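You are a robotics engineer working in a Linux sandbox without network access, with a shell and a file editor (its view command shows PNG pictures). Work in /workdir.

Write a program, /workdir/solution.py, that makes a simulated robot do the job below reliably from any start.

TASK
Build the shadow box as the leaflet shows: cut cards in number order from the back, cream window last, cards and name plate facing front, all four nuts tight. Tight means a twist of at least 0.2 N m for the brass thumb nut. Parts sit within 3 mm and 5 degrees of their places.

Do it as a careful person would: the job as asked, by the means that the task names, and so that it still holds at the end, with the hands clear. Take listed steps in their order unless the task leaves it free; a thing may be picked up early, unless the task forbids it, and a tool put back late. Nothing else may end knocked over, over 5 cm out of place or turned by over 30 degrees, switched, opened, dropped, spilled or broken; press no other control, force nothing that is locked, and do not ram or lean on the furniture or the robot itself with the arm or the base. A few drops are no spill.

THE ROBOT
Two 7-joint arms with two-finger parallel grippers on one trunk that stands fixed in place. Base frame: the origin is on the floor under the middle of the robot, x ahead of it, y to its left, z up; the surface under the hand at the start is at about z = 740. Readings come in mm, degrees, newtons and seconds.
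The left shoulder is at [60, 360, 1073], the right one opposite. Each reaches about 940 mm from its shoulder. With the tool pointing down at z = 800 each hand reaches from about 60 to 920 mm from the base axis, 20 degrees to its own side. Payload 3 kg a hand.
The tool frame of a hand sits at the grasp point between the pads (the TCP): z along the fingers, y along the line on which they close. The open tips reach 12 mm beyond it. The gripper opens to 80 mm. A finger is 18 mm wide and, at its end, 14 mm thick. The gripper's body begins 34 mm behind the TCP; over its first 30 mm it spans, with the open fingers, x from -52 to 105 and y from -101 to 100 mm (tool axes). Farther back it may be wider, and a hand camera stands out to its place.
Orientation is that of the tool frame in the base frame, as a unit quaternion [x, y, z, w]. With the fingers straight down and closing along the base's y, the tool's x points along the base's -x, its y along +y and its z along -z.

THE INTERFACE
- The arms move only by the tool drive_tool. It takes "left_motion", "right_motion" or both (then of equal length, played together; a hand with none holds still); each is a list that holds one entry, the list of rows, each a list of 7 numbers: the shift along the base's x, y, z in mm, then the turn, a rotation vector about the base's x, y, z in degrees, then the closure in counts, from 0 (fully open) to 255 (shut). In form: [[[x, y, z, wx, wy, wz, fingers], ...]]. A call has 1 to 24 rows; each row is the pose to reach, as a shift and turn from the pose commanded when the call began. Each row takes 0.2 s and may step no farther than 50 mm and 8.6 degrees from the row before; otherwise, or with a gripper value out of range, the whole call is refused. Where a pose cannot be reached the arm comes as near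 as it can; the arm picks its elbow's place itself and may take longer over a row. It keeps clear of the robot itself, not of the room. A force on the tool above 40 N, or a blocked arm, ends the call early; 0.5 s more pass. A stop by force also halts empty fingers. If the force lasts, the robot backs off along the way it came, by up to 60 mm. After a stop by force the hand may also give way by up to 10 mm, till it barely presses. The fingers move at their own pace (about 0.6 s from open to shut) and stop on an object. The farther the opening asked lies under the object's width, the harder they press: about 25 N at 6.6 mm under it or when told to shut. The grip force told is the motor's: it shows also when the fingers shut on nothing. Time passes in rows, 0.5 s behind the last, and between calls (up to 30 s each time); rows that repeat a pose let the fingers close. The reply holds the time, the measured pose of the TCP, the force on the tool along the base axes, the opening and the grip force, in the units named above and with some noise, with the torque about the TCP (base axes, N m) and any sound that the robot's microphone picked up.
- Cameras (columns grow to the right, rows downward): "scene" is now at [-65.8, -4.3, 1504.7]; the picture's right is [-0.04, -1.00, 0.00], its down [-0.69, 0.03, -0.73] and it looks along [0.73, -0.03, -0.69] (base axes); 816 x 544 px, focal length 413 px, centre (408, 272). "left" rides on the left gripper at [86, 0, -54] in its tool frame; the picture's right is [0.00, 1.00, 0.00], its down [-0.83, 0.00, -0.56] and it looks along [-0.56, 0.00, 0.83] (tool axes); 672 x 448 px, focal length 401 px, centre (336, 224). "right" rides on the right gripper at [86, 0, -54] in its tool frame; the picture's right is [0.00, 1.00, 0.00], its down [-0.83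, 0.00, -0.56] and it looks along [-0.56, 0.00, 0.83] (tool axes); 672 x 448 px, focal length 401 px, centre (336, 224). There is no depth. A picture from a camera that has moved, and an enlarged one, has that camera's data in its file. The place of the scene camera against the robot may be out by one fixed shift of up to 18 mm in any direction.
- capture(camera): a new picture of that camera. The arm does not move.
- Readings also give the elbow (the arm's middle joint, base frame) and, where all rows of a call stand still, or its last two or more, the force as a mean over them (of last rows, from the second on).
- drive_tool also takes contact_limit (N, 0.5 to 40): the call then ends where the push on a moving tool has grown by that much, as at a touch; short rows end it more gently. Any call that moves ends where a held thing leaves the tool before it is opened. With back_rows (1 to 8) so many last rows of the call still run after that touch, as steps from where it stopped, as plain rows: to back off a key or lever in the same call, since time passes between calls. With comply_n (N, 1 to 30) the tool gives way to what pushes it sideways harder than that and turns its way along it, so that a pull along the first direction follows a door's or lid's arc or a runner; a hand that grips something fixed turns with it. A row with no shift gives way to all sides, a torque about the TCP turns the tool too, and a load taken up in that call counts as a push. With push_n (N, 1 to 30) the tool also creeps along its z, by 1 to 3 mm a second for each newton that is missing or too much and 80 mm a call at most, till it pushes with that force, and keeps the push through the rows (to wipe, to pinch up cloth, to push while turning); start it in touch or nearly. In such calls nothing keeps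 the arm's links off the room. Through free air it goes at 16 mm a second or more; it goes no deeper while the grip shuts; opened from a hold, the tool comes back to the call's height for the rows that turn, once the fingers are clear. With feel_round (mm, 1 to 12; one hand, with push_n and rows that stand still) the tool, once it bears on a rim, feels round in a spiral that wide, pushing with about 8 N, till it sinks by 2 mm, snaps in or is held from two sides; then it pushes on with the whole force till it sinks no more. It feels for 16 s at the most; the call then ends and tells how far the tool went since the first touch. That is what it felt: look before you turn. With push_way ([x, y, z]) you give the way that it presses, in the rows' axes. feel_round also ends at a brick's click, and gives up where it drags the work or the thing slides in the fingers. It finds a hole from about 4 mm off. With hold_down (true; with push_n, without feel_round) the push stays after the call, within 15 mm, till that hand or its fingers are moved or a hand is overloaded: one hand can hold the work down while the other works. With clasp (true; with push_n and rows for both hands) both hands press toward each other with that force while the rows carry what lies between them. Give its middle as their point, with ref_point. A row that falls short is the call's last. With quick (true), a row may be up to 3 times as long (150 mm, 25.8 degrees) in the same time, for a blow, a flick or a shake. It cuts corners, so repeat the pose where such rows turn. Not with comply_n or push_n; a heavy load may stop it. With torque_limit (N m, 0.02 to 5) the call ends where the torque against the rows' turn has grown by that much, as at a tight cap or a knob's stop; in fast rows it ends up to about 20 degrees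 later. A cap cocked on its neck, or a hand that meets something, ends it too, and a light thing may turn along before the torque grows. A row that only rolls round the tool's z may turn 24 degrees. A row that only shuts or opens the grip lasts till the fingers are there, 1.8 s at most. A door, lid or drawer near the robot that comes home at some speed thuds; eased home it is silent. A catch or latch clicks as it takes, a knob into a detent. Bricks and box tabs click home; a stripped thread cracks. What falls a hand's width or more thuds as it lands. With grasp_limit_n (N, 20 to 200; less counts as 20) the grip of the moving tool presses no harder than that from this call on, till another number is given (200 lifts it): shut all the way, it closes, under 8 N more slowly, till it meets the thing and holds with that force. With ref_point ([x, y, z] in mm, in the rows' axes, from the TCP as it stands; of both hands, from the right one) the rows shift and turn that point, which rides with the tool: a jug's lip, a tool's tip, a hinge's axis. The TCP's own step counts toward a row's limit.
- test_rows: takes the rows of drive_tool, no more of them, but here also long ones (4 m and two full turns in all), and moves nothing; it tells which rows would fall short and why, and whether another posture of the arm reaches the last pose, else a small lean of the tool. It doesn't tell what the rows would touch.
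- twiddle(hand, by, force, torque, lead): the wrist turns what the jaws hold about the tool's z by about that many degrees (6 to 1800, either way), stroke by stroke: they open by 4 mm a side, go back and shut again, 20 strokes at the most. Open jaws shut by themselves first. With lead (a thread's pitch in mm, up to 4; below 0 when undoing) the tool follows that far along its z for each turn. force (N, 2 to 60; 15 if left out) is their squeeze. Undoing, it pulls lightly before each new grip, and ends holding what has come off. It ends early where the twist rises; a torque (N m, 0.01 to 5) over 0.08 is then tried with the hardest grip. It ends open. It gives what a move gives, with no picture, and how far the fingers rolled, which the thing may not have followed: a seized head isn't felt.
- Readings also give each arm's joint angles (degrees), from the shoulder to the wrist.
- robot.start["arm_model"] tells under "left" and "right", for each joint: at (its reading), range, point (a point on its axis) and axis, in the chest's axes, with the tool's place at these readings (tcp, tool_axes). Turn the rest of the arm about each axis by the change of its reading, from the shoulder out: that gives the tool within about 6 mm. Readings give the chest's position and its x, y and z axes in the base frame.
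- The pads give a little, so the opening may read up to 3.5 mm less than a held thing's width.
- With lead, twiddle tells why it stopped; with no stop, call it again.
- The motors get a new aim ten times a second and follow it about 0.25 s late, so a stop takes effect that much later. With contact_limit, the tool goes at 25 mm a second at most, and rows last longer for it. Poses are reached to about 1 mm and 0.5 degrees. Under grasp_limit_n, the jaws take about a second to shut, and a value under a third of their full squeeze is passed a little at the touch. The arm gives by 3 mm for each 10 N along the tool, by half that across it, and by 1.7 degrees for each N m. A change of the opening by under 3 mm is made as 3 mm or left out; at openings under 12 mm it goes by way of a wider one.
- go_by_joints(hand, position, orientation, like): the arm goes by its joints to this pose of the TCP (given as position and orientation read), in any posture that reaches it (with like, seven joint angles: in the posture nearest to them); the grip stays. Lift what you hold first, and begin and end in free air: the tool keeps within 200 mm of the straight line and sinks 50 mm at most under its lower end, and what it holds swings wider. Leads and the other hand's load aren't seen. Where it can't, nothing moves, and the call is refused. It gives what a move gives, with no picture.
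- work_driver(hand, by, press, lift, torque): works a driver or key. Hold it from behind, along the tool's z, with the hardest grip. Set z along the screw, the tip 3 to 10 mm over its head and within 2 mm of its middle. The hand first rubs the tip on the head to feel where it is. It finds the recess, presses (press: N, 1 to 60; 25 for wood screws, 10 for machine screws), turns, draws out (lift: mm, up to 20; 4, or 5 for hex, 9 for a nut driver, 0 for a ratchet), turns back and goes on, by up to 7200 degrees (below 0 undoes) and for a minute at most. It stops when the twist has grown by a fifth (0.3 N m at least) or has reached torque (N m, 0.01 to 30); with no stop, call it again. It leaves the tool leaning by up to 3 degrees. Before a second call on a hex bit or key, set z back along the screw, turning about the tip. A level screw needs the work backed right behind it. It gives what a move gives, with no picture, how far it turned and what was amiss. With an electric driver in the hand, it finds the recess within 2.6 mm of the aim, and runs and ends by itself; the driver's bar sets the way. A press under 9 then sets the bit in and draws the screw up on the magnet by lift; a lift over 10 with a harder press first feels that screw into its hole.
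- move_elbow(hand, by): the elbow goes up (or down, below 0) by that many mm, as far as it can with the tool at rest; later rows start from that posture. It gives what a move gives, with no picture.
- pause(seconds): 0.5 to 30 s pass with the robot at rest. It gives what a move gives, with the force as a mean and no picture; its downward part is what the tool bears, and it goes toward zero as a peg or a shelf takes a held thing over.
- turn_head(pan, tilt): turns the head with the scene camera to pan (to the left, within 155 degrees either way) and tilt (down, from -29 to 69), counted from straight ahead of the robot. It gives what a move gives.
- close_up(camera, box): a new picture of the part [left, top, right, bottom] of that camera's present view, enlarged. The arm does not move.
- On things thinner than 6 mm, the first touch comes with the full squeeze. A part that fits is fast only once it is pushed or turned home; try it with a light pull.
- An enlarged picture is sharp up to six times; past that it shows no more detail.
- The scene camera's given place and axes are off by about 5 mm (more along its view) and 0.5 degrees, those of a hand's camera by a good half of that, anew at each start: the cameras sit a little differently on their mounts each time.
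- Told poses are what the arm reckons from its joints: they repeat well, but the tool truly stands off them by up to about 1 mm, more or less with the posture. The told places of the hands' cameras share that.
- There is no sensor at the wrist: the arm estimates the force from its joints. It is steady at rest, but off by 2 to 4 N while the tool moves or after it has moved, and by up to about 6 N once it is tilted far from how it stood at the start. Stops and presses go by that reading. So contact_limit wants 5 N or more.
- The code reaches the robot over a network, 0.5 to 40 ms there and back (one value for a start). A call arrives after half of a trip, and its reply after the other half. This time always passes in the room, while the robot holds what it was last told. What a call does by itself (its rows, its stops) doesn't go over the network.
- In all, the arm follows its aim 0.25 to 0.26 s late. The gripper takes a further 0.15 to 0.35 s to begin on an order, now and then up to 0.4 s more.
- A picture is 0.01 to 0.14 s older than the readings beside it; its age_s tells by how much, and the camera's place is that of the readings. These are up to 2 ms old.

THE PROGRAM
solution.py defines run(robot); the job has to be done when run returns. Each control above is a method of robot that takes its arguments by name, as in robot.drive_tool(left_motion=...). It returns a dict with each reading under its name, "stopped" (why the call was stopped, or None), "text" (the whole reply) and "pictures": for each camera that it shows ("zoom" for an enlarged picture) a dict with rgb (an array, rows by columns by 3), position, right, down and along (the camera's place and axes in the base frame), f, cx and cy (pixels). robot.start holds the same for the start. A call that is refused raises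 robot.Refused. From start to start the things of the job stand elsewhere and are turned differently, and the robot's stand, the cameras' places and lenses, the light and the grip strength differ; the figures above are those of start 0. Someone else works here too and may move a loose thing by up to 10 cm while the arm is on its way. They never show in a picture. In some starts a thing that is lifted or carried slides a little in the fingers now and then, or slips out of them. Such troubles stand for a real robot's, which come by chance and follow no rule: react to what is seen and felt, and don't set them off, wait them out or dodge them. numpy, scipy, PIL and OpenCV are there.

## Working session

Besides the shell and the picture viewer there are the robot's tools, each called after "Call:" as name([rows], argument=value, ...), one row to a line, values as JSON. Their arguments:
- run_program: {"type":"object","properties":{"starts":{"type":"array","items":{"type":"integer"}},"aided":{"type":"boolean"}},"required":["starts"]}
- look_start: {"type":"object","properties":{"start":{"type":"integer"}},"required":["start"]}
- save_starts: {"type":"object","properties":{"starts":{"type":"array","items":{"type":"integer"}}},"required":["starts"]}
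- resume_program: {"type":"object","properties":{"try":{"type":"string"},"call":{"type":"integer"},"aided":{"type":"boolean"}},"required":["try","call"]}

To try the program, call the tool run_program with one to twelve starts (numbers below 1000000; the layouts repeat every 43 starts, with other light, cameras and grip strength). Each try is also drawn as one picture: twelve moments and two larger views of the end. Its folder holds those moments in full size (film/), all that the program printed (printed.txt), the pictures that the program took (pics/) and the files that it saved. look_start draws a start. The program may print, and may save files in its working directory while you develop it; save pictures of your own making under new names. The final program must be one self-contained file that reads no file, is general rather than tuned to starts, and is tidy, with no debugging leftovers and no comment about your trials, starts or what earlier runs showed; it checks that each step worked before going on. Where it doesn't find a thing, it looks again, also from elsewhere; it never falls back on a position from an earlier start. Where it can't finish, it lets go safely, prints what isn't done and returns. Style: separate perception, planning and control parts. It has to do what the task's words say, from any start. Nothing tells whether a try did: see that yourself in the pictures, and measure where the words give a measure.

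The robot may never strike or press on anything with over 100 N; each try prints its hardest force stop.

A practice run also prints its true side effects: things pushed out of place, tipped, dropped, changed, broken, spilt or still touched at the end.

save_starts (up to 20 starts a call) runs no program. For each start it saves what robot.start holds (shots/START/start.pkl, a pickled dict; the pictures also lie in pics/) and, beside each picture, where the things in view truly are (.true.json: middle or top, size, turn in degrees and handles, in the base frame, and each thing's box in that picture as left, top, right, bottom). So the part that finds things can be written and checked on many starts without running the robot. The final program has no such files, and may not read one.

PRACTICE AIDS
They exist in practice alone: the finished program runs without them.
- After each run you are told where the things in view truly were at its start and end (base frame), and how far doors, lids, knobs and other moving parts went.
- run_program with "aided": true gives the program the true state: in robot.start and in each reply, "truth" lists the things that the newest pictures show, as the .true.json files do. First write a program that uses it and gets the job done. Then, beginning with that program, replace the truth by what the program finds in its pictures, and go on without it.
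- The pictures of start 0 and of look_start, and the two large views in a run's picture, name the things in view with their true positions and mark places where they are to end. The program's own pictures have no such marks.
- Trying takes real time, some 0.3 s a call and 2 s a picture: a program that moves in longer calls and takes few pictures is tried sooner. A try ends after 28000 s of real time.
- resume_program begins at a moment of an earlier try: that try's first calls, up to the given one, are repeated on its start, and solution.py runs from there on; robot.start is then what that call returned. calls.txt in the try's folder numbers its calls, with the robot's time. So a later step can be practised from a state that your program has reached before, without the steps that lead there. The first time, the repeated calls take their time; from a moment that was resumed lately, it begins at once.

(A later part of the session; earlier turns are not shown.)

```bash
cd /workdir; cat src/00_head* src/10_geometry* src/20_parts* src/30_fitting*
```

```text
"""Builds the paper-cut shadow box with two arms."""

import copy
import functools
import itertools
import math
from dataclasses import dataclass

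import cv2
import numpy as np
from numpy.linalg import inv, norm
from scipy.ndimage import gaussian_filter1d, map_coordinates
from scipy.optimize import linear_sum_assignment
from scipy.spatial.transform import Rotation

# ======================================================================================
# Geometry: poses are 4 x 4 matrices, lengths are mm and angles are degrees
# ======================================================================================


def twist(x=0.0, y=0.0, z=0.0, roll=0.0, pitch=0.0, yaw=0.0):
    """The pose made of a shift and a rotation vector."""
    pose = np.eye(4)
    pose[:3, :3] = Rotation.from_rotvec([roll, pitch, yaw], degrees=True).as_matrix()
    pose[:3, 3] = x, y, z
    return pose


def untwist(pose):
    """The shift and the rotation vector of a pose."""
    return np.r_[pose[:3, 3], Rotation.from_matrix(pose[:3, :3]).as_rotvec(degrees=True)]


def apply(pose, points):
    return np.asarray(points, float) @ pose[:3, :3].T + pose[:3, 3]


def shifted(pose, x=0.0, y=0.0, z=0.0):
    """The pose moved along the robot's axes."""
    return twist(x, y, z) @ pose


def raised(pose, height):
    """The pose lifted to at least that height."""
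    return shifted(pose, z=max(0.0, height - pose[2, 3]))


def heading(pose):
    return math.degrees(math.atan2(pose[1, 0], pose[0, 0]))


def upright(pose):
    """The pose with its place and heading, but without its tilt."""
    return twist(*pose[:3, 3], yaw=heading(pose))


def gap(a, b):
    """Distance and angle between two poses."""
    step = untwist(inv(a) @ b)
    return norm(step[:3]), norm(step[3:])


def tilt(pose):
    return math.degrees(math.acos(np.clip(pose[2, 2], -1, 1)))


def between(a, b, step=None, count=None):
    """Poses on the straight way from `a` to `b`, `step` mm apart; a degree counts as 6 mm."""
    distance, angle = gap(a, b)
    count = count or max(1, math.ceil(max(distance, 6 * angle) / step))
    whole = untwist(inv(a) @ b)
    return [a @ twist(*whole * (i + 1) / count) for i in range(count)]


def unit(vectors):
    return vectors / np.maximum(norm(vectors, axis=-1, keepdims=True), 1e-9)


class Shape:
    """Sample points on the edges of a thing, and the solid blocks that hide what is behind."""

    def __init__(self, spacing=3.0):
        self.spacing = spacing
        self.points = np.zeros((0, 3))
        self.tangents = np.zeros((0, 3))
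        self.bulges = np.zeros(0)
        self.faces = np.zeros((0, 2, 3))
        self.blocks = []

    def _add(self, points, tangents, bulge=0.0, faces=0.0):
        self.points = np.vstack([self.points, points])
        self.tangents = np.vstack([self.tangents, np.broadcast_to(tangents, points.shape)])
        self.bulges = np.r_[self.bulges, np.broadcast_to(bulge, len(points))]
        self.faces = np.vstack([self.faces, np.broadcast_to(faces, (len(points), 2, 3))])
        return self

    def line(self, a, b, bulge=0.0, faces=0.0):
        a, b = np.array(a, float), np.array(b, float)
        count = max(1, round(norm(b - a) / self.spacing))
        along = (np.arange(count) + 0.5) / count
        return self._add(a + along[:, None] * (b - a), unit(b - a), bulge, faces)

    def rim(self, a, b, outward, thickness):
        """A stretch of a thin sheet's rim in the y-z plane; it shows only as an outline."""
        for side in (-1, 1):
            x = side * thickness / 2
            self.line((x, *a), (x, *b), faces=[(side, 0, 0), (0, *outward)])
        return self

    def path(self, *corners):
        for a, b in zip(corners, corners[1:]):
            self.line(a, b)
        return self

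    def rectangle(self, xs, ys, z):
        (x0, x1), (y0, y1) = xs, ys
        return self.path((x0, y0, z), (x1, y0, z), (x1, y1, z), (x0, y1, z), (x0, y0, z))

    def ring(self, x, y, z, radius, count=16, underside=False):
        """A level circle; the rim of an underside shows only as an outline."""
        angle = np.arange(count) * 2 * np.pi / count
        cos, sin, zero = np.cos(angle), np.sin(angle), np.zeros(count)
        outward, down = np.c_[cos, sin, zero], np.c_[zero, zero, zero - 1]
        return self._add(outward * radius + (x, y, z), np.c_[-sin, cos, zero],
                         faces=np.stack([outward, down], axis=1) * underside)

    def post(self, x, y, zs, radius):
        """The two outlines of an upright cylinder, which depend on the point of view."""
        for bulge in (radius, -radius):
            self.line((x, y, zs[0]), (x, y, zs[1]), bulge)
        return self

    def solid(self, xs, ys, zs):
        self.blocks.append((np.eye(4), np.array([xs, ys, zs], float).T))
        return self

    def slab(self, xs, ys, zs):
        """A solid block with its top and upright edges."""
        for x, y in itertools.product(xs, ys):
            self.line((x, y, zs[0]), (x, y, zs[1]))
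        return self.rectangle(xs, ys, zs[1]).solid(xs, ys, zs)

    def include(self, other, pose):
        self.blocks += [(pose @ frame, bounds) for frame, bounds in other.blocks]
        turn = pose[:3, :3].T
        return self._add(apply(pose, other.points), other.tangents @ turn, other.bulges,
                         other.faces @ turn)


class Body:
    """A pose being estimated: `expected` is the guess and `slack` its spread in six axes."""

    def __init__(self, shape, pose, slack=None):
        self.shape = shape
        self.pose = self.expected = pose
        self.slack = None if slack is None else np.array(slack, float)

    def expect(self, pose, slack):
        self.pose = self.expected = pose
        self.slack = np.array(slack, float)
        return self

    def blocks(self):
        return [(self.pose @ frame, bounds) for frame, bounds in self.shape.blocks]


# ======================================================================================
# The kit: each shape has x to the back, y to the left and its origin at the bottom
# ======================================================================================

TABLE_Z = 740.0
TABLE = Body(Shape(), twist(z=TABLE_Z))
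MAT_TOP = 2.1

RODS = [(62.0, 87.0), (62.0, -87.0), (-62.0, 87.0), (-62.0, -87.0)]
BASE_TOP = 22.0
ROD_TOP = 149.0
SIDE_HEIGHT = 112.0
SIDE_MIDDLE = -3.0
GROOVES = [55.0 - 11.0 * k for k in range(11)]
CARD_THICKNESS = 1.5
CARD_FACES = (-CARD_THICKNESS / 2, CARD_THICKNESS / 2)
CARD_EDGE = 77.0
CARD_SHOULDER = 98.5
CARD_HEIGHT = 110.6
NAME_HEIGHT = 22.0
PLATE_THICKNESS = 5.0
KNOB_TOP = 28.3
NUT_HEIGHT = 12.0
NUT_RADIUS = 12.9
RACK_TOP = 26.0
POCKET = twist(-1.5, -115.0, 12.0)

# The cards from the back: name, place of the numbered tab, and colour.
CARDS = [("blue card 1", 52, (70, 115, 165)), ("yellow card 2", 0, (170, 140, 35)),
         ("purple card 3", -52, (100, 70, 145)), ("teal card 4", 26, (25, 100, 105)),
         ("beige card 5", -26, (165, 150, 120)), ("brown card 6", 52, (70, 42, 28)),
         ("red card 7", 0, (150, 40, 35)), ("white card 8", -52, (175, 170, 165)),
         ("pink card 9", 26, (165, 85, 120)), ("green card 10", -26, (50, 115, 45)),
         ("cream window", None, (170, 160, 140))]
CARD_NAMES = [name for name, _, _ in CARDS]

# Where the parts are kept in the rack and in the tray.
RACK_SLOTS = [twist(-119.9 + 23.63 * i, 0.0, 12.0, pitch=1.8) for i in range(len(CARDS))]
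RACK_SIDE = POCKET @ twist(y=-SIDE_MIDDLE)
TRAY_SIDE = twist(-48.0, -134.0, 18.0, yaw=180)
TRAY_PLATE = twist(z=30.0)
TRAY_NAME = twist(-153.5, 0.0, 18.3)
TRAY_NUTS = [twist(-103.8, y, 18.3) for y in (66.0, 20.0, -26.0, -72.0)]

# Where they go on the base.
BOX_SIDES = [twist(0.0, 87.0, BASE_TOP), twist(0.0, -87.0, BASE_TOP, yaw=180)]
BOX_CARDS = [twist(x, 0.0, BASE_TOP) for x in GROOVES]
BOX_NAME = twist(-84.0, 0.0, 14.7)
BOX_PLATE = twist(z=BASE_TOP + SIDE_HEIGHT)
BOX_NUTS = [twist(x, y, BASE_TOP + SIDE_HEIGHT + PLATE_THICKNESS) for x, y in RODS]


def pads_shape():
    """The black pads of the fully open fingers, in the tool frame."""
    shape = Shape(0.8)
    for side in (1, -1):
        shape.path((9, side * 40.3, 9.3), (9, side * 49.3, 9.3), (9, side * 49.5, -4.9),
                   (-4, side * 49, -5))
    return shape


def gripper_shape(opening):
    """Boxes round the fingers, palm, wrist and camera, in the tool frame."""
    shape = Shape().solid((-28, 28), (-104, 104), (-105, -34))
    shape.solid((-50, 50), (-50, 50), (-280, -100)).solid((25, 110), (-20, 20), (-100, -30))
    for ys in ((opening / 2, opening / 2 + 18), (-opening / 2 - 18, -opening / 2)):
        shape.solid((-10, 10), ys, (-40, 12))
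    return shape


def board_shape(xs, ys, top):
    return Shape(5).slab(xs, ys, (MAT_TOP, top)).rectangle(xs, ys, MAT_TOP)


def base_shape():
    shape = board_shape((-96, 80), (-103, 103), BASE_TOP)
    for x, y in RODS:
        shape.post(x, y, (BASE_TOP + 2, ROD_TOP - 1), 3).ring(x, y, ROD_TOP, 2, 8)
    return shape.include(Shape(3).rectangle((-87, -81), (-37, 37), BASE_TOP), np.eye(4))


def side_shape():
    top = SIDE_HEIGHT
    shape = Shape(3).solid((-75, 75), (-9, 9), (0, top)).solid((-75, 75), (-15, 0), (0, top - 8))
    shape.path((-59, -15, top), (-75, -15, top), (-75, 9, top), (75, 9, top), (75, -15, top),
               (59, -15, top))
    shape.path((-75, -15, 0), (-75, 9, 0), (75, 9, 0), (75, -15, 0))
    for x, y in itertools.product((-75, 75), (-15, 9)):
        shape.line((x, y, 0), (x, y, top))
    for x in (-62, 62):
        shape.ring(x, 0, top, 3.5)
    for x in GROOVES:
        shape.path((x - 4, -15, top), (x - 4, -9, top), (x + 4, -9, top), (x + 4, -15, top))
    return shape


def crest_shape(tab):
    """The top edge of a card, with its tab."""
    shape, low, high = Shape(2), CARD_SHOULDER, CARD_HEIGHT
    if tab is None:
        return shape.rim((-CARD_EDGE, high), (CARD_EDGE, high), (0, 1), CARD_THICKNESS)
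    shape.rim((tab - 8, high), (tab + 8, high), (0, 1), CARD_THICKNESS)
    for side in (-1, 1):
        y = tab + 11 * side
        shape.rim((y, low), (side * CARD_EDGE, low), (0, 1), CARD_THICKNESS)
        shape.rim((y, low + 1), (y, high - 2), (side, 0), CARD_THICKNESS)
    return shape.solid(CARD_FACES, (tab - 11, tab + 11), (low - 1, high))


def card_shape(tab):
    shape = crest_shape(tab)
    height = CARD_HEIGHT if tab is None else CARD_SHOULDER
    for side in (-1, 1):
        shape.rim((side * CARD_EDGE, 0), (side * CARD_EDGE, height), (side, 0), CARD_THICKNESS)
    shape.rim((-CARD_EDGE, 0), (CARD_EDGE, 0), (0, -1), CARD_THICKNESS)
    return shape.solid(CARD_FACES, (-CARD_EDGE, CARD_EDGE), (0, height))


def card_border(tab, margin):
    """Points in a card's plane that follow its outline, `margin` mm outside it."""
    top = CARD_HEIGHT if tab is None else CARD_SHOULDER
    points = [(0, side * (CARD_EDGE + margin), z)
              for side in (-1, 1) for z in np.linspace(6, top - 6, 8)]
    for y in range(-65, 66, 13):
        on_tab = tab is not None and abs(y - tab) < 18
        crest = (0, tab + (y - tab) / 2.5, CARD_HEIGHT + margin) if on_tab else (0, y, top + margin)
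        points += [crest, (0, y, -margin)]
    return np.array(points)


def name_shape():
    xs, top = (-1.6, 1.6), NAME_HEIGHT
    shape = Shape(2).solid(xs, (-35, 35), (0, top)).rectangle(xs, (-35, 35), top)
    for x in xs:
        shape.path((x, -35, top), (x, -35, 2), (x, -33, 0), (x, 33, 0), (x, 35, 2), (x, 35, top))
    return shape


def knob_shape():
    shape = Shape(6).ring(0, 0, KNOB_TOP, 9, 32).ring(0, 0, KNOB_TOP - 2, 11, 32)
    shape.post(0, 0, (16, 26), 11)
    return shape.solid((-7.5, 7.5), (-7.5, 7.5), (PLATE_THICKNESS, KNOB_TOP))


def plate_shape():
    shape = knob_shape()
    for z in (0, PLATE_THICKNESS):
        shape.rectangle((-75, 75), (-96, 96), z)
    for x, y in RODS:
        shape.ring(x, y, PLATE_THICKNESS, 3.5, 12)
    return shape


def nut_shape():
    shape = Shape(1.5).ring(0, 0, NUT_HEIGHT, 12.2, 32).ring(0, 0, NUT_HEIGHT, 3.3, 12)
    shape.ring(0, 0, 3.7, NUT_RADIUS, 32, underside=True).post(0, 0, (4, 11), NUT_RADIUS)
    return shape.solid((-8, 8), (-8, 8), (3, NUT_HEIGHT))


def rack_shape():
    shape = board_shape((-133, 130), (-137, 93.5), RACK_TOP)
    slots = Shape(12)
    for slot, wall in itertools.product(RACK_SLOTS, (-1.2, 1.2)):
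        slots.line((slot[0, 3] + wall, -75, RACK_TOP), (slot[0, 3] + wall, 75, RACK_TOP))
    return shape.include(slots, np.eye(4)).rectangle((-77.4, 74.5), (-127.5, -102), RACK_TOP)


def tray_shape():
    shape = board_shape((-180, 84), (-153, 109), 18)
    for y in (-50, 50):
        shape.rectangle((-70, 70), (y - 4.8, y + 4.8), 30)
    for x, y in [seat[:2, 3] for seat in TRAY_NUTS] + [(-62, 87)]:
        shape.post(x, y, (19, 27), 2)
    shape.slab((-160, -146), (-41, 41), (18, 26))
    return shape.solid((-129, 33), (-149, -113), (18, 30))


# ======================================================================================
# Perception, part 1: fitting the edges of known shapes to pictures
# ======================================================================================

ORIENTATIONS = 12
EDGE_THRESHOLD = 2.5


class View:
    """A picture, the told pose of its camera and the corrections to that pose."""

    def __init__(self, picture, mount, sway, blocks):
        self.image = picture["rgb"].astype(np.float32)
        self.focal = float(picture["f"])
        self.centre = np.array([picture["cx"], picture["cy"]], float) - 0.5
        axes = np.column_stack([picture["right"], picture["down"], picture["along"]])
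        self.told = np.eye(4)
        self.told[:3, :3] = Rotation.from_matrix(axes).as_matrix()
        self.told[:3, 3] = picture["position"]
        self.mount = mount
        self.sway = Body(None, np.eye(4), sway)
        self.blocks = blocks

    @property
    def pose(self):
        return self.told @ self.sway.pose @ self.mount.pose

    def pixels(self, local):
        return self.focal * local[..., :2] / np.maximum(local[..., 2:], 1.0) + self.centre

    def project(self, points):
        return self.pixels(apply(inv(self.pose), points))

    def contains(self, pixels, margin=0.0):
        size = np.array(self.image.shape[1::-1]) - 1.0
        return np.all((pixels >= margin) & (pixels <= size - margin), axis=-1)

    def sample(self, pixels):
        """Colours at a 2-d array of pixel positions."""
        pixels = np.ascontiguousarray(pixels, np.float32)
        return cv2.remap(self.image, pixels, None, cv2.INTER_LINEAR,
                         borderMode=cv2.BORDER_REPLICATE)

    def unhidden(self, points, bodies):
        """Which points no block of the robot or of the bodies hides."""
        eye = self.pose[:3, 3]
        clear = np.ones(len(points), bool)
        for frame, bounds in self.blocks + [b for body in bodies for b in body.blocks()]:
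            back = inv(frame)
            start = apply(back, eye)
            way = apply(back, points) - start
            way[np.abs(way) < 1e-9] = 1e-9
            low, high = (bounds[0] + 0.2 - start) / way, (bounds[1] - 0.2 - start) / way
            enter = np.minimum(low, high).max(axis=1)
            leave = np.maximum(low, high).min(axis=1)
            clear &= ~((enter < leave) & (enter < 1.0) & (enter > 0.0))
        return clear

    def edge_maps(self):
        """For each orientation, how much every pixel looks like an edge (0 to 1)."""
        smooth = cv2.GaussianBlur(self.image, (0, 0), 0.7)
        dx = cv2.Sobel(smooth, cv2.CV_32F, 1, 0) / 8
        dy = cv2.Sobel(smooth, cv2.CV_32F, 0, 1) / 8
        xx, xy, yy = (dx * dx).sum(2), (dx * dy).sum(2), (dy * dy).sum(2)
        maps = []
        for angle in np.arange(ORIENTATIONS) * math.pi / ORIENTATIONS:
            cos, sin = math.cos(angle), math.sin(angle)
            across = np.maximum(cos * cos * xx + 2 * cos * sin * xy + sin * sin * yy, 0)
            along = np.maximum(xx + yy - across, 0)
            strength = np.maximum(np.sqrt(across) - 2 * np.sqrt(along) - 1, 0)
            maps.append(strength / (strength + 5))
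        return maps


class Outline:
    """The visible edge samples of one body in one view, and the picture's edges near them."""

    def __init__(self, view, body, scene):
        self.view, self.body = view, body
        shape, relative = body.shape, inv(view.pose) @ body.pose
        rays = shape.points - inv(relative)[:3, 3]
        sideways = unit(np.cross(shape.tangents, rays))
        points = shape.points + shape.bulges[:, None] * sideways
        local = apply(relative, points)
        keep = (local[:, 2] > 20) & view.contains(view.pixels(local), 4)
        keep &= np.einsum("ijk,ik->ij", shape.faces, rays).prod(axis=1) <= 0
        others = [body] + [other for other in scene if other is not body]
        keep[keep] = view.unhidden(apply(body.pose, points[keep]), others)
        self.points = points[keep]
        self.normals = unit((sideways[keep] @ relative[:3, :3].T)[:, :2])
        self.pixels = view.pixels(local[keep])
        self.scale = view.focal / np.median(local[keep, 2]) if keep.any() else 1.0
        self.targets = self.pixels
        self.found = np.zeros(len(self.points), bool)

    def search(self, reach):
        """Looks across each sample for the nearest clear edge within `reach` mm."""
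        if not len(self.points):
            return self
        self.reach = float(np.clip(reach * self.scale, 2.0, 40.0))
        half = math.ceil(self.reach) + 2
        offsets = np.arange(-half, half + 0.01, 0.5)
        tangents = self.normals[:, ::-1] * (1, -1)
        line = self.pixels[:, None] + offsets[None, :, None] * self.normals[:, None]
        profile = np.mean([self.view.sample(line + step * tangents[:, None])
                           for step in (-2, -1, 0, 1, 2)], axis=0)
        slope = norm(gaussian_filter1d(profile, 1.4, axis=1, order=1), axis=2) * 2
        left, mid, right = slope[:, :-2], slope[:, 1:-1], slope[:, 2:]
        peak = (mid > left) & (mid >= right) & (mid > EDGE_THRESHOLD)
        peak &= np.abs(offsets[1:-1]) <= self.reach
        nearness = np.exp(-0.5 * (offsets[1:-1] / (0.6 * self.reach)) ** 2)
        best = np.argmax(peak * np.sqrt(np.minimum(mid, 20)) * nearness, axis=1)
        pick = np.arange(len(best)), best
        bend = np.minimum(left[pick] - 2 * mid[pick] + right[pick], -1e-6)
        place = offsets[1:-1][best] + np.clip(0.25 * (left[pick] - right[pick]) / bend, -0.5, 0.5)
        self.targets = self.pixels + place[:, None] * self.normals
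        self.found = peak[pick]
        return self

    def linearise(self):
        """Pixel misfits, and their change with twists of the body and of the camera."""
        relative = inv(self.view.pose) @ self.body.pose
        local = apply(relative, self.points)
        misfit = ((self.view.pixels(local) - self.targets) * self.normals).sum(1)
        depth = local[:, 2:]
        lean = (self.normals * local[:, :2]).sum(1, keepdims=True) / depth
        slope = np.c_[self.normals, -lean] * self.view.focal / depth
        own = slope @ relative[:3, :3]
        by_body = np.c_[own, np.radians(np.cross(self.points, own))]
        by_camera = -np.c_[slope, np.radians(np.cross(local, slope))]
        return misfit, by_body, by_camera

    def matched(self):
        """Which samples have an edge of the picture within half a millimetre."""
        if not len(self.points):
            return self.found
        return self.found & (np.abs(self.linearise()[0]) < max(0.9, 0.5 * self.scale))


def solve_step(outlines, unknowns):
    """One robust Gauss-Newton step on the poses of the unknowns."""
    slot = {id(unknown): 6 * i for i, unknown in enumerate(unknowns)}
    stiffness = np.concatenate([1 / np.maximum(u.slack, 1e-3) ** 2 for u in unknowns])
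    strain = np.concatenate([untwist(inv(u.expected) @ u.pose) for u in unknowns])
    normal, pull = np.diag(stiffness), -stiffness * strain
    for outline in outlines:
        if not outline.found.any():
            continue
        misfit, by_body, by_camera = outline.linearise()
        cutoff = max(1.2, 0.8 * outline.reach)
        weight = outline.found * np.maximum(1 - (misfit / cutoff) ** 2, 0) ** 2
        weight /= (0.3 + 0.25 * cutoff) ** 2
        rows = np.zeros((len(misfit), len(pull)))
        for unknown, part in ((outline.body, by_body), (outline.view.mount, by_camera),
                              (outline.view.sway, by_camera)):
            if id(unknown) in slot:
                rows[:, slot[id(unknown)]:slot[id(unknown)] + 6] = part
        normal += rows.T @ (rows * weight[:, None])
        pull -= rows.T @ (weight * misfit)
    for unknown, step in zip(unknowns, np.linalg.solve(normal, pull).reshape(-1, 6)):
        unknown.pose = unknown.pose @ twist(*step)


def fit(views, bodies, scene=(), also=(), reaches=(2.5, 1.5, 0.9, 0.6, 0.5), known=()):
    """Refines the bodies' poses (and the unknowns in `also`) until their edges fit the views.

    `known` holds further pairs of a view and a body whose pose is certain. Gives for each body
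    the share of its visible samples that lie on edges of the pictures.
    """
    scene = list(bodies) + [body for body in scene if body not in bodies]
    unknowns = list(bodies) + list(also)
    for reach in reaches:
        outlines = [Outline(view, body, scene).search(reach) for view in views for body in bodies]
        outlines += [Outline(view, body, ()).search(reach) for view, body in known]
        for _ in range(3):
            solve_step(outlines, unknowns)
    return [matched_share([o for o in outlines if o.body is body]) for body in bodies]


def matched_share(outlines):
    matched = np.concatenate([outline.matched() for outline in outlines])
    return matched.sum() / max(len(matched), 20)


def snap(views, body, spans, step, scene=(), taken=()):
    """Moves a body to the best pose on a grid of twists, `step` mm apart at its rim.

    Places near the points in `taken` are ruled out.
    """
    radius = norm(body.shape.points, axis=1).max()
    steps = [step] * 3 + [math.degrees(step / radius)] * 3
    ranges = [np.arange(-math.ceil(span / size), math.ceil(span / size) + 1) * size
              for span, size in zip(spans, steps)]
    grid = np.array(list(itertools.product(*ranges)))
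    turns = Rotation.from_rotvec(grid[:, 3:], degrees=True).as_matrix()
    score = -0.02 * norm(grid / np.maximum(spans, 1e-6), axis=1) ** 2
    for point in taken:
        score -= 10 * (norm(apply(body.pose, grid[:, :3]) - point, axis=1) < radius)
    for view in views:
        outline = Outline(view, body, scene)
        if len(outline.points) < 10:
            continue
        chosen = np.linspace(0, len(outline.points) - 1, min(250, len(outline.points))).astype(int)
        angles = np.arctan2(outline.normals[chosen, 1], outline.normals[chosen, 0])
        bins = np.round(angles / np.pi * ORIENTATIONS).astype(int) % ORIENTATIONS
        width = 2 * int(0.4 * step * outline.scale) + 1
        maps = np.array([cv2.blur(cv2.dilate(m, np.ones((width, width))), (width, width))
                         for m in view.edge_maps])
        relative = inv(view.pose) @ body.pose
        for first in range(0, len(grid), 4000):
            part = slice(first, first + 4000)
            moved = outline.points[chosen] @ turns[part].transpose(0, 2, 1) + grid[part, None, :3]
            pixels = np.round(view.pixels(apply(relative, moved))).astype(int)
            columns = np.clip(pixels[..., 0], 0, maps.shape[2] - 1)
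            rows = np.clip(pixels[..., 1], 0, maps.shape[1] - 1)
            score[part] += maps[bins, rows, columns].sum(1) / 250
    body.pose = body.pose @ twist(*grid[np.argmax(score)])
```

```bash
cd /workdir; cat src/40_finding* src/50_bench*
```

```text
# ======================================================================================
# Perception, part 2: finding the kit on the cutting mat
# ======================================================================================

MAT, DARK_WOOD, LIGHT_WOOD, IVORY = (70, 102, 88), (102, 71, 52), (160, 117, 73), (170, 165, 150)
MAP_CELL = 4.0
MAP_XS, MAP_YS = np.arange(200, 1150, MAP_CELL), np.arange(-900, 700, MAP_CELL)

# How a fixture looks from above: colour, weight, and the patch's extent in x and y.
FOOTPRINTS = {
    "tray": [(LIGHT_WOOD, 2.0, (-192, -80), (-110, 105)), (MAT, 1.0, (-222, -202), (-150, 105)),
             (LIGHT_WOOD, 0.5, (-80, 80), (-105, 105)), (LIGHT_WOOD, -0.5, (-180, 0), (115, 130)),
             (MAT, 0.5, (-190, -140), (-175, -155))],
    "base": [(DARK_WOOD, 2.0, (-96, 80), (-103, 103)), (DARK_WOOD, -2.4, (-116, 100), (-123, 123)),
             (DARK_WOOD, 1.8, (-100, 84), (-107, 107))],
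    "rack": [(LIGHT_WOOD, 1.0, (-150, -118), (-135, 92)), (MAT, 1.0, (-178, -158), (-135, 92)),
             (MAT, -1.5, (-118, 130), (-135, 92)), (MAT, 0.5, (-150, -70), (100, 125)),
             (MAT, 0.3, (-150, -110), (-160, -142)), (LIGHT_WOOD, 0.3, (-118, -70), (-135, -85))],
}


def likeness(colours, reference, shading=0.3):
    """How alike colours are (0 to 1); brightness counts less than hue."""
    ratio = np.log((np.asarray(colours, float) + 8) / (np.asarray(reference, float) + 8))
    brightness = ratio.mean(axis=-1)
    hue = norm(ratio - brightness[..., None], axis=-1)
    return np.exp(-0.5 * ((brightness / shading) ** 2 + (hue / 0.16) ** 2))


def mat_balance(colours):
    """The gains that give the mat, which is the green among these colours, its own colour."""
    green = colours[colours[..., 1] > 1.15 * colours[..., 0]]
    return MAT / np.median(green, axis=0) if len(green) else np.ones(3)


class TableMap:
    """The table as seen from above, with colours balanced on the green mat."""

    def __init__(self, view):
        xs, ys = np.meshgrid(MAP_XS, MAP_YS, indexing="ij")
        pixels = view.project(np.dstack([xs, ys, np.full(xs.shape, TABLE_Z + 20)]))
        colours = view.sample(pixels)
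        self.free = view.contains(pixels)
        self.balance = mat_balance(colours[self.free])
        self.colours = colours * self.balance

    @staticmethod
    def cells(pose, xs, ys, origin):
        corners = apply(pose, [(x, y, 0) for x, y in zip(np.repeat(xs, 2), ys + ys[::-1])])
        return np.round((corners[:, 1::-1] - origin) / MAP_CELL).astype(np.int32)

    def find(self, name, yaws):
        """The pose at which a fixture's footprint fits best; its area is then struck out."""
        patches, half = FOOTPRINTS[name], 70
        layers = {colour: (likeness(self.colours, colour) * self.free).astype(np.float32)
                  for colour, *_ in patches}
        best, pose = -np.inf, None
        for yaw in yaws:
            score = 0.0
            for colour, weight, xs, ys in patches:
                kernel = np.zeros((2 * half + 1,) * 2, np.float32)
                cv2.fillConvexPoly(kernel, self.cells(twist(yaw=yaw), xs, ys, -half * MAP_CELL), 1)
                score += weight * cv2.filter2D(layers[colour], -1, kernel / kernel.sum(),
                                               borderType=cv2.BORDER_CONSTANT)
            row, column = np.unravel_index(np.argmax(score), score.shape)
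            if score[row, column] > best:
                best = score[row, column]
                pose = twist(MAP_XS[row], MAP_YS[column], TABLE_Z, yaw=yaw)
        taken = np.zeros(self.free.shape, np.uint8)
        cv2.fillConvexPoly(taken, self.cells(pose, *patches[0][2:], (MAP_YS[0], MAP_XS[0])), 1)
        self.free &= taken == 0
        return pose


class ColourVolume:
    """For the cells of the room over a spot, how many views show a colour there.

    Lines of sight that end on one of the `lookalikes` do not count.
    """

    CELL, REACH = 5.0, 190.0

    def __init__(self, views, colour, spot, scene, lookalikes=()):
        self.random = np.random.default_rng(0)
        self.corner = np.array([spot[0] - self.REACH, spot[1] - self.REACH, TABLE_Z - self.CELL])
        self.size = int(2 * self.REACH / self.CELL), int(2 * self.REACH / self.CELL), 40
        self.cells = self.corner + self.CELL * np.indices(self.size).reshape(3, -1).T
        self.votes, self.witnesses = 0.0, 0
        for view in views:
            eye, pixels = view.pose[:3, 3], view.project(self.cells)
            colours = view.sample(pixels.reshape(self.size[0], -1, 2)) * mat_balance(view.image)
            seen = view.contains(pixels) & view.unhidden(self.cells, scene)
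            seen &= view.unhidden(eye + 3 * (self.cells - eye), lookalikes)
            self.votes += seen * np.minimum(likeness(colours, colour, 0.6).ravel(), 0.75)
            self.witnesses += seen

    def breed(self, votes, points, weights, places, turns):
        """The pose, bred from the given ones, in which the weighted points gather most votes."""
        for spread in np.geomspace(10, 1, 10):
            moved = places[:, None] + points @ turns.as_matrix().transpose(0, 2, 1)
            index = np.moveaxis((moved - self.corner) / self.CELL, -1, 0)
            scores = map_coordinates(votes.reshape(self.size), index, order=1, mode="nearest")
            parents = np.repeat(np.argsort(-scores @ weights)[:200], 25)
            noise = self.random.normal(0, spread, (2, len(parents), 3))
            noise[:, ::25] = 0
            places = places[parents] + noise[0]
            turns = turns[parents] * Rotation.from_rotvec(noise[1], degrees=True)
        return twist(*places[0], *turns[0].as_rotvec(degrees=True))

    def find_wall(self, half_size):
        """The middle of a standing slab with many votes in it and few before its two faces."""
        votes = self.votes - 0.6 * self.witnesses - 0.3 * np.maximum(3 - self.witnesses, 0)
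        votes[self.cells[:, 2] <= TABLE_Z] = votes.min()
        inside = np.array(list(itertools.product(
            *[np.linspace(-half, half, max(2, round(half / 9))) for half in half_size])))
        points = np.vstack([inside * (0.95, 0.6, 0.9), inside * (0.95, 2.2, 0.9)])
        places = self.random.choice(self.cells[votes >= np.quantile(votes, 0.97)], 20000)
        angles = self.random.uniform(-1, 1, places.shape) * (180, 15, 15)
        return self.breed(votes, points, np.repeat([1.0, -0.5], len(inside)), places,
                          Rotation.from_euler("zyx", angles, degrees=True))

    def find_card(self, tab):
        """The pose of a card, standing or lying, with many votes on its rim and few round it."""
        count, middle = 60000, np.array([0, 0, CARD_SHOULDER / 2])
        inside, outside = card_border(tab, -4) - middle, card_border(tab, 7) - middle
        leans = np.clip(self.random.uniform(-120, 120, count), -90, 90)
        yaws = self.random.standard_cauchy(count) * (8 + np.abs(leans) / 3)
        turns = Rotation.from_euler("yz", np.c_[leans, yaws], degrees=True)
        likely = self.cells[np.argsort(-self.votes)[:1500]]
        places = self.random.choice(likely, count) - turns.apply(self.random.choice(inside, count))
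        weights = np.repeat([1.0, -0.7], len(inside))
        pose = self.breed(self.votes, np.vstack([inside, outside]), weights, places, turns)
        return pose @ twist(*-middle)


def identify_cards(views, rack, balance):
    """For each card, the number of the rack's slot that holds it, told by tab and colour."""
    view = views[0]
    tabs = {tab for _, tab, _ in CARDS}
    evidence = np.zeros((len(CARDS), len(RACK_SLOTS)))
    for slot, seat in enumerate(RACK_SLOTS):
        crests = {tab: Body(crest_shape(tab), rack.pose @ seat,
                            (0.3, 0.5, 0.2, 0.1, 1.5, 0.2)) for tab in tabs}
        shares = {tab: fit(views, [crest], reaches=(2.5, 1.2, 0.6))[0]
                  for tab, crest in crests.items()}
        bar = np.array([[(-0.75, y, CARD_SHOULDER - 3) for y in range(-70, 71, 4)]])
        pixels = view.project(apply(crests[max(shares, key=shares.get)].pose, bar))
        colour = np.median(view.sample(pixels)[0], axis=0) * balance
        for card, (_, tab, paint) in enumerate(CARDS):
            evidence[card, slot] = 3 * shares[tab] + likeness(colour, paint) ** 0.25
    return linear_sum_assignment(evidence, maximize=True)[1]


# ======================================================================================
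# Perception, part 3: the cameras, and what is known about the bench
# ======================================================================================

# How far a thing may be from where it is expected: x, y, z, roll, pitch, yaw.
ON_TABLE = (3.0, 3.0, 0.1, 0.02, 0.02, 2.0)
ANYWHERE = (30.0, 30.0, 0.05, 0.02, 0.02, 3.0)
SEATED = (0.6, 0.6, 0.4, 0.25, 0.25, 0.4)
LEANING = (0.3, 0.6, 0.1, 0.04, 2.0, 0.1)
ON_PEG = (1.2, 1.2, 0.5, 0.2, 0.2, 0.01)
JUST_PLACED = (0.6, 0.6, 1.5, 0.4, 0.4, 0.4)
ROUGHLY = (3.0, 3.0, 3.0, 2.0, 2.0, 2.0)

SEEN, WELL_SEEN, CLEARLY_SEEN = 0.5, 0.65, 0.92


def on_table(pose):
    return twist(pose[0, 3], pose[1, 3], TABLE_Z, yaw=heading(pose))


class Thing(Body):
    """A body in a holder (the table, a fixture or a hand), within `play` of its `seat` there."""

    def __init__(self, name, shape, holder, seat, play):
        super().__init__(shape, None)
        self.name = name
        self.store = holder, seat, play
        self.lost = False
        self.put(holder, seat, play)

    def put(self, holder, seat, play):
        self.holder, self.seat, self.play = holder, seat, play
        self.relative = seat
        self.predict()

    def predict(self):
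        self.expect(self.holder.pose @ self.seat, self.play)
        self.pose = self.holder.pose @ self.relative

    def lose(self, near):
        """Notes that the thing has left its holder, somewhere near that pose."""
        self.lost = True
        self.put(TABLE, inv(TABLE.pose) @ near, self.play)

    def keep(self):
        """Takes the present pose as the newest measurement."""
        if self.play is ON_TABLE:
            self.put(TABLE, inv(TABLE.pose) @ on_table(self.pose), self.play)
        self.relative = inv(self.holder.pose) @ self.pose


class Cameras:
    """Takes pictures, and holds each camera's correction to its told pose."""

    def __init__(self, arms):
        self.arms = arms
        self.mounts = {hand.name: Body(None, np.eye(4), (4, 4, 4, 0.4, 0.4, 0.4))
                       for hand in arms.hands}
        self.mounts["scene"] = Body(None, np.eye(4), (15, 15, 15, 0.6, 0.6, 0.6))
        self.wide = None
        self.on_hand = {}

    def _view(self, picture, camera):
        return View(picture, self.mounts[camera], (0.4, 0.4, 0.4, 0.04, 0.04, 0.04),
                    [block for hand in self.arms.hands for block in hand.blocks()])

    def _capture(self, camera):
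        return self._view(self.arms.call("capture", camera=camera)["pictures"][camera], camera)

    def overview(self, pan, tilt):
        self.arms.call("turn_head", pan=pan, tilt=tilt)
        self.arms.call("pause", seconds=0.5)
        self.wide = self._capture("scene")
        return self.wide

    def capture(self, hand):
        """A hand camera's picture, with the camera's place reckoned from that of the fingers."""
        view = self._capture(hand.name)
        on_hand = self.on_hand.setdefault(hand, inv(hand.pose) @ view.told)
        view.told[:3, 3] += hand.pose[:3, 3] - (view.told @ inv(on_hand))[:3, 3]
        return view

    def sight_pads(self, hand, views):
        """Pairs the views, set in the tool frame, with the open pads, and lines the camera up."""
        pads = Body(pads_shape(), np.eye(4))
        views = [copy.copy(view) for view in views]
        for view in views:
            view.told, view.sway, view.blocks = self.on_hand[hand], Body(None, np.eye(4)), []
        seen = Body(pads.shape, pads.pose)
        snap(views, seen, (9, 7, 9, 0, 0, 0), 0.8)
        view.mount.pose = inv(view.told) @ inv(seen.pose) @ view.pose
        return [(view, pads) for view in views]

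    def zoom(self, points, margin=4.0):
        """The head camera's picture of just these points."""
        size = np.array(self.wide.image.shape[1::-1], float)
        pixels = self.wide.project(points)
        low, high = pixels.min(axis=0) - margin, pixels.max(axis=0) + margin
        extent = size * np.clip(((high - low) / size).max(), 1 / 6, 1)
        corner = np.clip((low + high - extent) / 2, 0, size - extent)
        box = [int(round(value)) for value in (*corner, *(corner + extent))]
        reply = self.arms.call("close_up", camera="scene", box=box)
        return self._view(reply["pictures"]["zoom"], "scene")


class Bench:
    """The three fixtures and the parts, each with its holder."""

    def __init__(self):
        self.base = Thing("base", base_shape(), TABLE, np.eye(4), ON_TABLE)
        self.rack = Thing("rack", rack_shape(), TABLE, np.eye(4), ON_TABLE)
        self.tray = Thing("tray", tray_shape(), TABLE, np.eye(4), ON_TABLE)
        self.fixtures = [self.base, self.rack, self.tray]
        self.sides = [Thing("left side", side_shape(), self.rack, RACK_SIDE, SEATED),
                      Thing("right side", side_shape(), self.tray, TRAY_SIDE, SEATED)]
        self.cards = [Thing(name, card_shape(tab), self.rack, slot, LEANING)
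                      for (name, tab, _), slot in zip(CARDS, RACK_SLOTS)]
        self.name_plate = Thing("name plate", name_shape(), self.tray, TRAY_NAME, LEANING)
        self.top_plate = Thing("top plate", plate_shape(), self.tray, TRAY_PLATE, SEATED)
        self.nuts = [Thing(f"nut {i + 1}", nut_shape(), self.tray, seat, ON_PEG)
                     for i, seat in enumerate(TRAY_NUTS)]
        self.parts = self.sides + self.cards + [self.name_plate, self.top_plate] + self.nuts
        self.things = self.fixtures + self.parts

    def predict(self):
        for thing in self.things:
            thing.predict()

    def place(self, fixture, pose):
        fixture.put(TABLE, inv(TABLE.pose) @ pose, ON_TABLE)
        self.predict()

    def load(self, fixture):
        return [part for part in self.parts if part.holder is fixture]

    def others(self, part):
        return [thing for thing in self.things if thing is not part]

    def assembly(self, fixture, leaning=True):
        """A fixture with its load as one body, and all the other things."""
        shape = Shape().include(fixture.shape, np.eye(4))
        load = [part for part in self.load(fixture) if leaning or part.play != LEANING]
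        for part in load:
            shape.include(part.shape, part.relative)
        others = [thing for thing in self.things if thing is not fixture and thing not in load]
        return Body(shape, fixture.pose, ON_TABLE), others

    def outline(self, *things):
        return np.vstack([apply(thing.pose, thing.shape.points) for thing in things])

    def track(self, fixture, views, reach=9.0, turn=3.0):
        """Looks for a fixture within `reach` mm and `turn` degrees; gives how well it fits."""
        self.predict()
        body, others = self.assembly(fixture, leaning=False)
        reaches = (2, 1.2, 0.7, 0.5)
        share, = fit(views, [body], others, (), reaches)
        if share < CLEARLY_SEEN:
            moved = Body(body.shape, fixture.pose)
            for step in (6.0, 1.5):
                if reach > 2 * step:
                    snap(views, moved, (reach, reach, 0, 0, 0, turn), step, others)
                    reach, turn = 1.5 * step, 0.5 * step
            if fit(views, [moved.expect(moved.pose, ON_TABLE)], others, (), reaches)[0] > share:
                body = moved
        share, = fit(views, [body], others, [view.sway for view in views], reaches[1:])
        if share >= SEEN:
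            self.place(fixture, on_table(body.pose))
        return share

    def measure(self, things, views, mounts=(), known=()):
        """Refines the things' poses together; gives how well each one fits."""
        self.predict()
        unknowns = [view.sway for view in views] + list(mounts)
        for _ in range(3):
            shares = fit(views, things, self.things, unknowns, known=known)
            moved = [self._second_look(thing, views, share) for thing, share in zip(things, shares)
                     if share < CLEARLY_SEEN and thing in self.parts]
            if not any(moved):
                break
        for thing, share in zip(things, shares):
            if share >= SEEN:
                thing.keep()
        self.predict()
        return shares

    def _second_look(self, part, views, share):
        """Searches all of a part's play for a clearly better pose; tells if it found one."""
        other, scene = Body(part.shape, part.expected), self.others(part)
        snap(views, other, [3 * play if play >= 1 else 0 for play in part.play], 1.0, scene)
        better, = fit(views, [other.expect(other.pose, part.play)], scene, (), (1.5, 0.9, 0.6, 0.5))
        if better > share + 0.04:
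            part.pose = other.pose
        return part.pose is other.pose

    def search(self, part, views, spot, seat, entry):
        """Looks for a part where it was kept, on its way into its seat, and loose round a spot.

        Gives how well it fits in the best of these places.
        """
        part.put(*part.store)
        best = self.measure([part] + self.fixtures, views)[0]
        body = Body(part.shape, self.base.pose @ seat @ twist(z=entry / 2))
        snap(views, body, (1, 1, entry / 2, 0, 0, 0), 1.0, self.others(part))
        body.expect(body.pose, ROUGHLY)
        best = self._adopt(part, views, body, self.base, JUST_PLACED, best)
        return best if best >= CLEARLY_SEEN else self.search_loose(part, views, spot, best)

    def search_loose(self, part, views, spot, best):
        """Looks round a spot for a place where the part fits better than `best`; gives its fit."""
        for body in self._guesses(part, views, spot):
            apart = min(gap(body.pose, other.pose)[0] for other in self.parts if other is not part)
            if part in self.cards or apart > 15 and tilt(body.pose) < 30:
                best = self._adopt(part, views, body, TABLE, part.store[2], best)
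        return best

    def _guesses(self, part, views, spot):
        """Rough poses for a card, a side that still stands, a plate with its knob up, or a nut."""
        others = self.others(part)
        taken = [nut.pose[:3, 3] for nut in self.nuts if nut is not part]
        if part in self.cards:
            _, tab, paint = CARDS[self.cards.index(part)]
            paints = zip(self.cards + self.sides, [paint for *_, paint in CARDS] + [IVORY] * 2)
            alike = [other for other, colour in paints
                     if other is not part and likeness(colour, paint) > 0.2]
            body = Body(part.shape, ColourVolume(views, paint, spot, others, alike).find_card(tab))
            snap(views, body, (4, 4, 4, 2, 3, 2), 2.0, others)
            yield body.expect(body.pose, ROUGHLY)
        elif part in self.sides:
            middle = ColourVolume(views, IVORY, spot, others).find_wall((75, 12, SIDE_HEIGHT / 2))
            for yaw in (0, 180):
                body = Body(part.shape, middle @ twist(yaw=yaw) @ twist(0, -SIDE_MIDDLE, -62))
                snap(views, body, (6, 6, 12, 3.5, 3.5, 3.5), 3.0, others)
                yield body.expect(body.pose, ROUGHLY)
        elif part is self.top_plate:
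            knob = Body(knob_shape(), twist(*spot[:2], TABLE_Z + 20))
            snap(views, knob, (130, 130, 18, 0, 0, 0), 2.0, (), taken)
            body = Body(part.shape, knob.pose)
            snap(views, body, (5, 5, 5, 15, 15, 45), 5.0, others)
            snap(views, body, (4, 4, 4, 2, 2, 2), 2.0, others)
            yield body.expect(body.pose, ROUGHLY)
        elif part in self.nuts:
            for level in (TRAY_NUTS[0][2, 3], MAT_TOP, BOX_NUTS[0][2, 3]):
                body = Body(part.shape, twist(*spot[:2], TABLE_Z + level))
                snap(views, body, (150, 150, 0, 0, 0, 0), 1.5, (), taken)
                yield body.expect(body.pose, ON_PEG)

    def _adopt(self, part, views, body, holder, play, best):
        """Refines a rough pose, and puts the part there if it fits clearly better than `best`."""
        share, = fit(views, [body], self.others(part))
        if share < max(WELL_SEEN, best + 0.04):
            return best
        part.put(holder, inv(holder.pose) @ body.pose, play)
        return share

    def discover(self, cameras, wide):
        """Finds the fixtures and sorts out the cards, in the head camera's own frame.

        Gives an enlarged view of each fixture, or None if one of them is not found.
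        """
        table = TableMap(wide)
        self.place(self.tray, table.find("tray", range(-40, 41, 4)))
        self.place(self.base, table.find("base", range(-90, 90, 4)))
        self.place(self.rack, table.find("rack", range(-40, 41, 4)))
        views = [cameras.zoom(self.outline(fixture, *self.load(fixture)), 10)
                 for fixture in self.fixtures]
        rough = (4, 4, 15, 0.5, 0.5, 2)
        for fixture, view in zip(self.fixtures, views):
            starts = [fixture.pose]
            if fixture is self.base:
                starts.append(fixture.pose @ twist(-16, yaw=180))
            found = []
            for start in starts:
                self.place(fixture, start)
                body, others = self.assembly(fixture)
                snap([view], body, (21, 21, 18, 0, 0, 6), 3.0, others)
                body.expect(body.pose, rough)
                share, = fit([view], [body], others, reaches=(4, 2.5, 1.5, 0.8))
                found.append((share, body.pose))
            share, pose = max(found, key=lambda entry: entry[0])
            if share < SEEN:
                return None
            self.place(fixture, pose)
        slots = identify_cards(views[1:], self.rack, table.balance)
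        for card, slot in zip(self.cards, slots):
            card.store = self.rack, RACK_SLOTS[slot], LEANING
            card.put(*card.store)
        return views

    def calibrate(self, head_views, hand_views, pads):
        """Fits the cameras' mounts and the fixtures together; gives the worst view's fit."""
        bodies = [self.assembly(fixture)[0] for fixture in self.fixtures]
        for body in bodies:
            body.expected, body.slack = on_table(body.pose), np.array(ANYWHERE)
        fit(head_views, bodies, (), [head_views[0].mount])
        layout = Shape()
        for body in bodies:
            layout.include(body.shape, inv(bodies[0].pose) @ body.pose)
        for view in hand_views:
            seen = Body(layout, bodies[0].pose)
            snap([view], seen, (39, 39, 6, 0, 0, 0), 3.0)
            seen.expect(seen.pose, (3, 3, 3, 0.6, 0.6, 0.6))
            fit([view], [seen], reaches=(3, 2, 1.2, 0.8))
            view.sway.pose = inv(view.told) @ bodies[0].pose @ inv(seen.pose) @ view.told
        views = head_views + hand_views
        mounts = list({id(view.mount): view.mount for view in views}.values())
        fit(views, bodies, (), mounts + [view.sway for view in hand_views],
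            (2, 1.5, 1, 0.7, 0.5), pads)
        for fixture, body in zip(self.fixtures, bodies):
            self.place(fixture, on_table(body.pose))
        self.measure(self.things, views, mounts, pads)
        return min(matched_share([Outline(view, thing, self.things).search(1.0)
                                  for thing in self.things]) for view in views)
```

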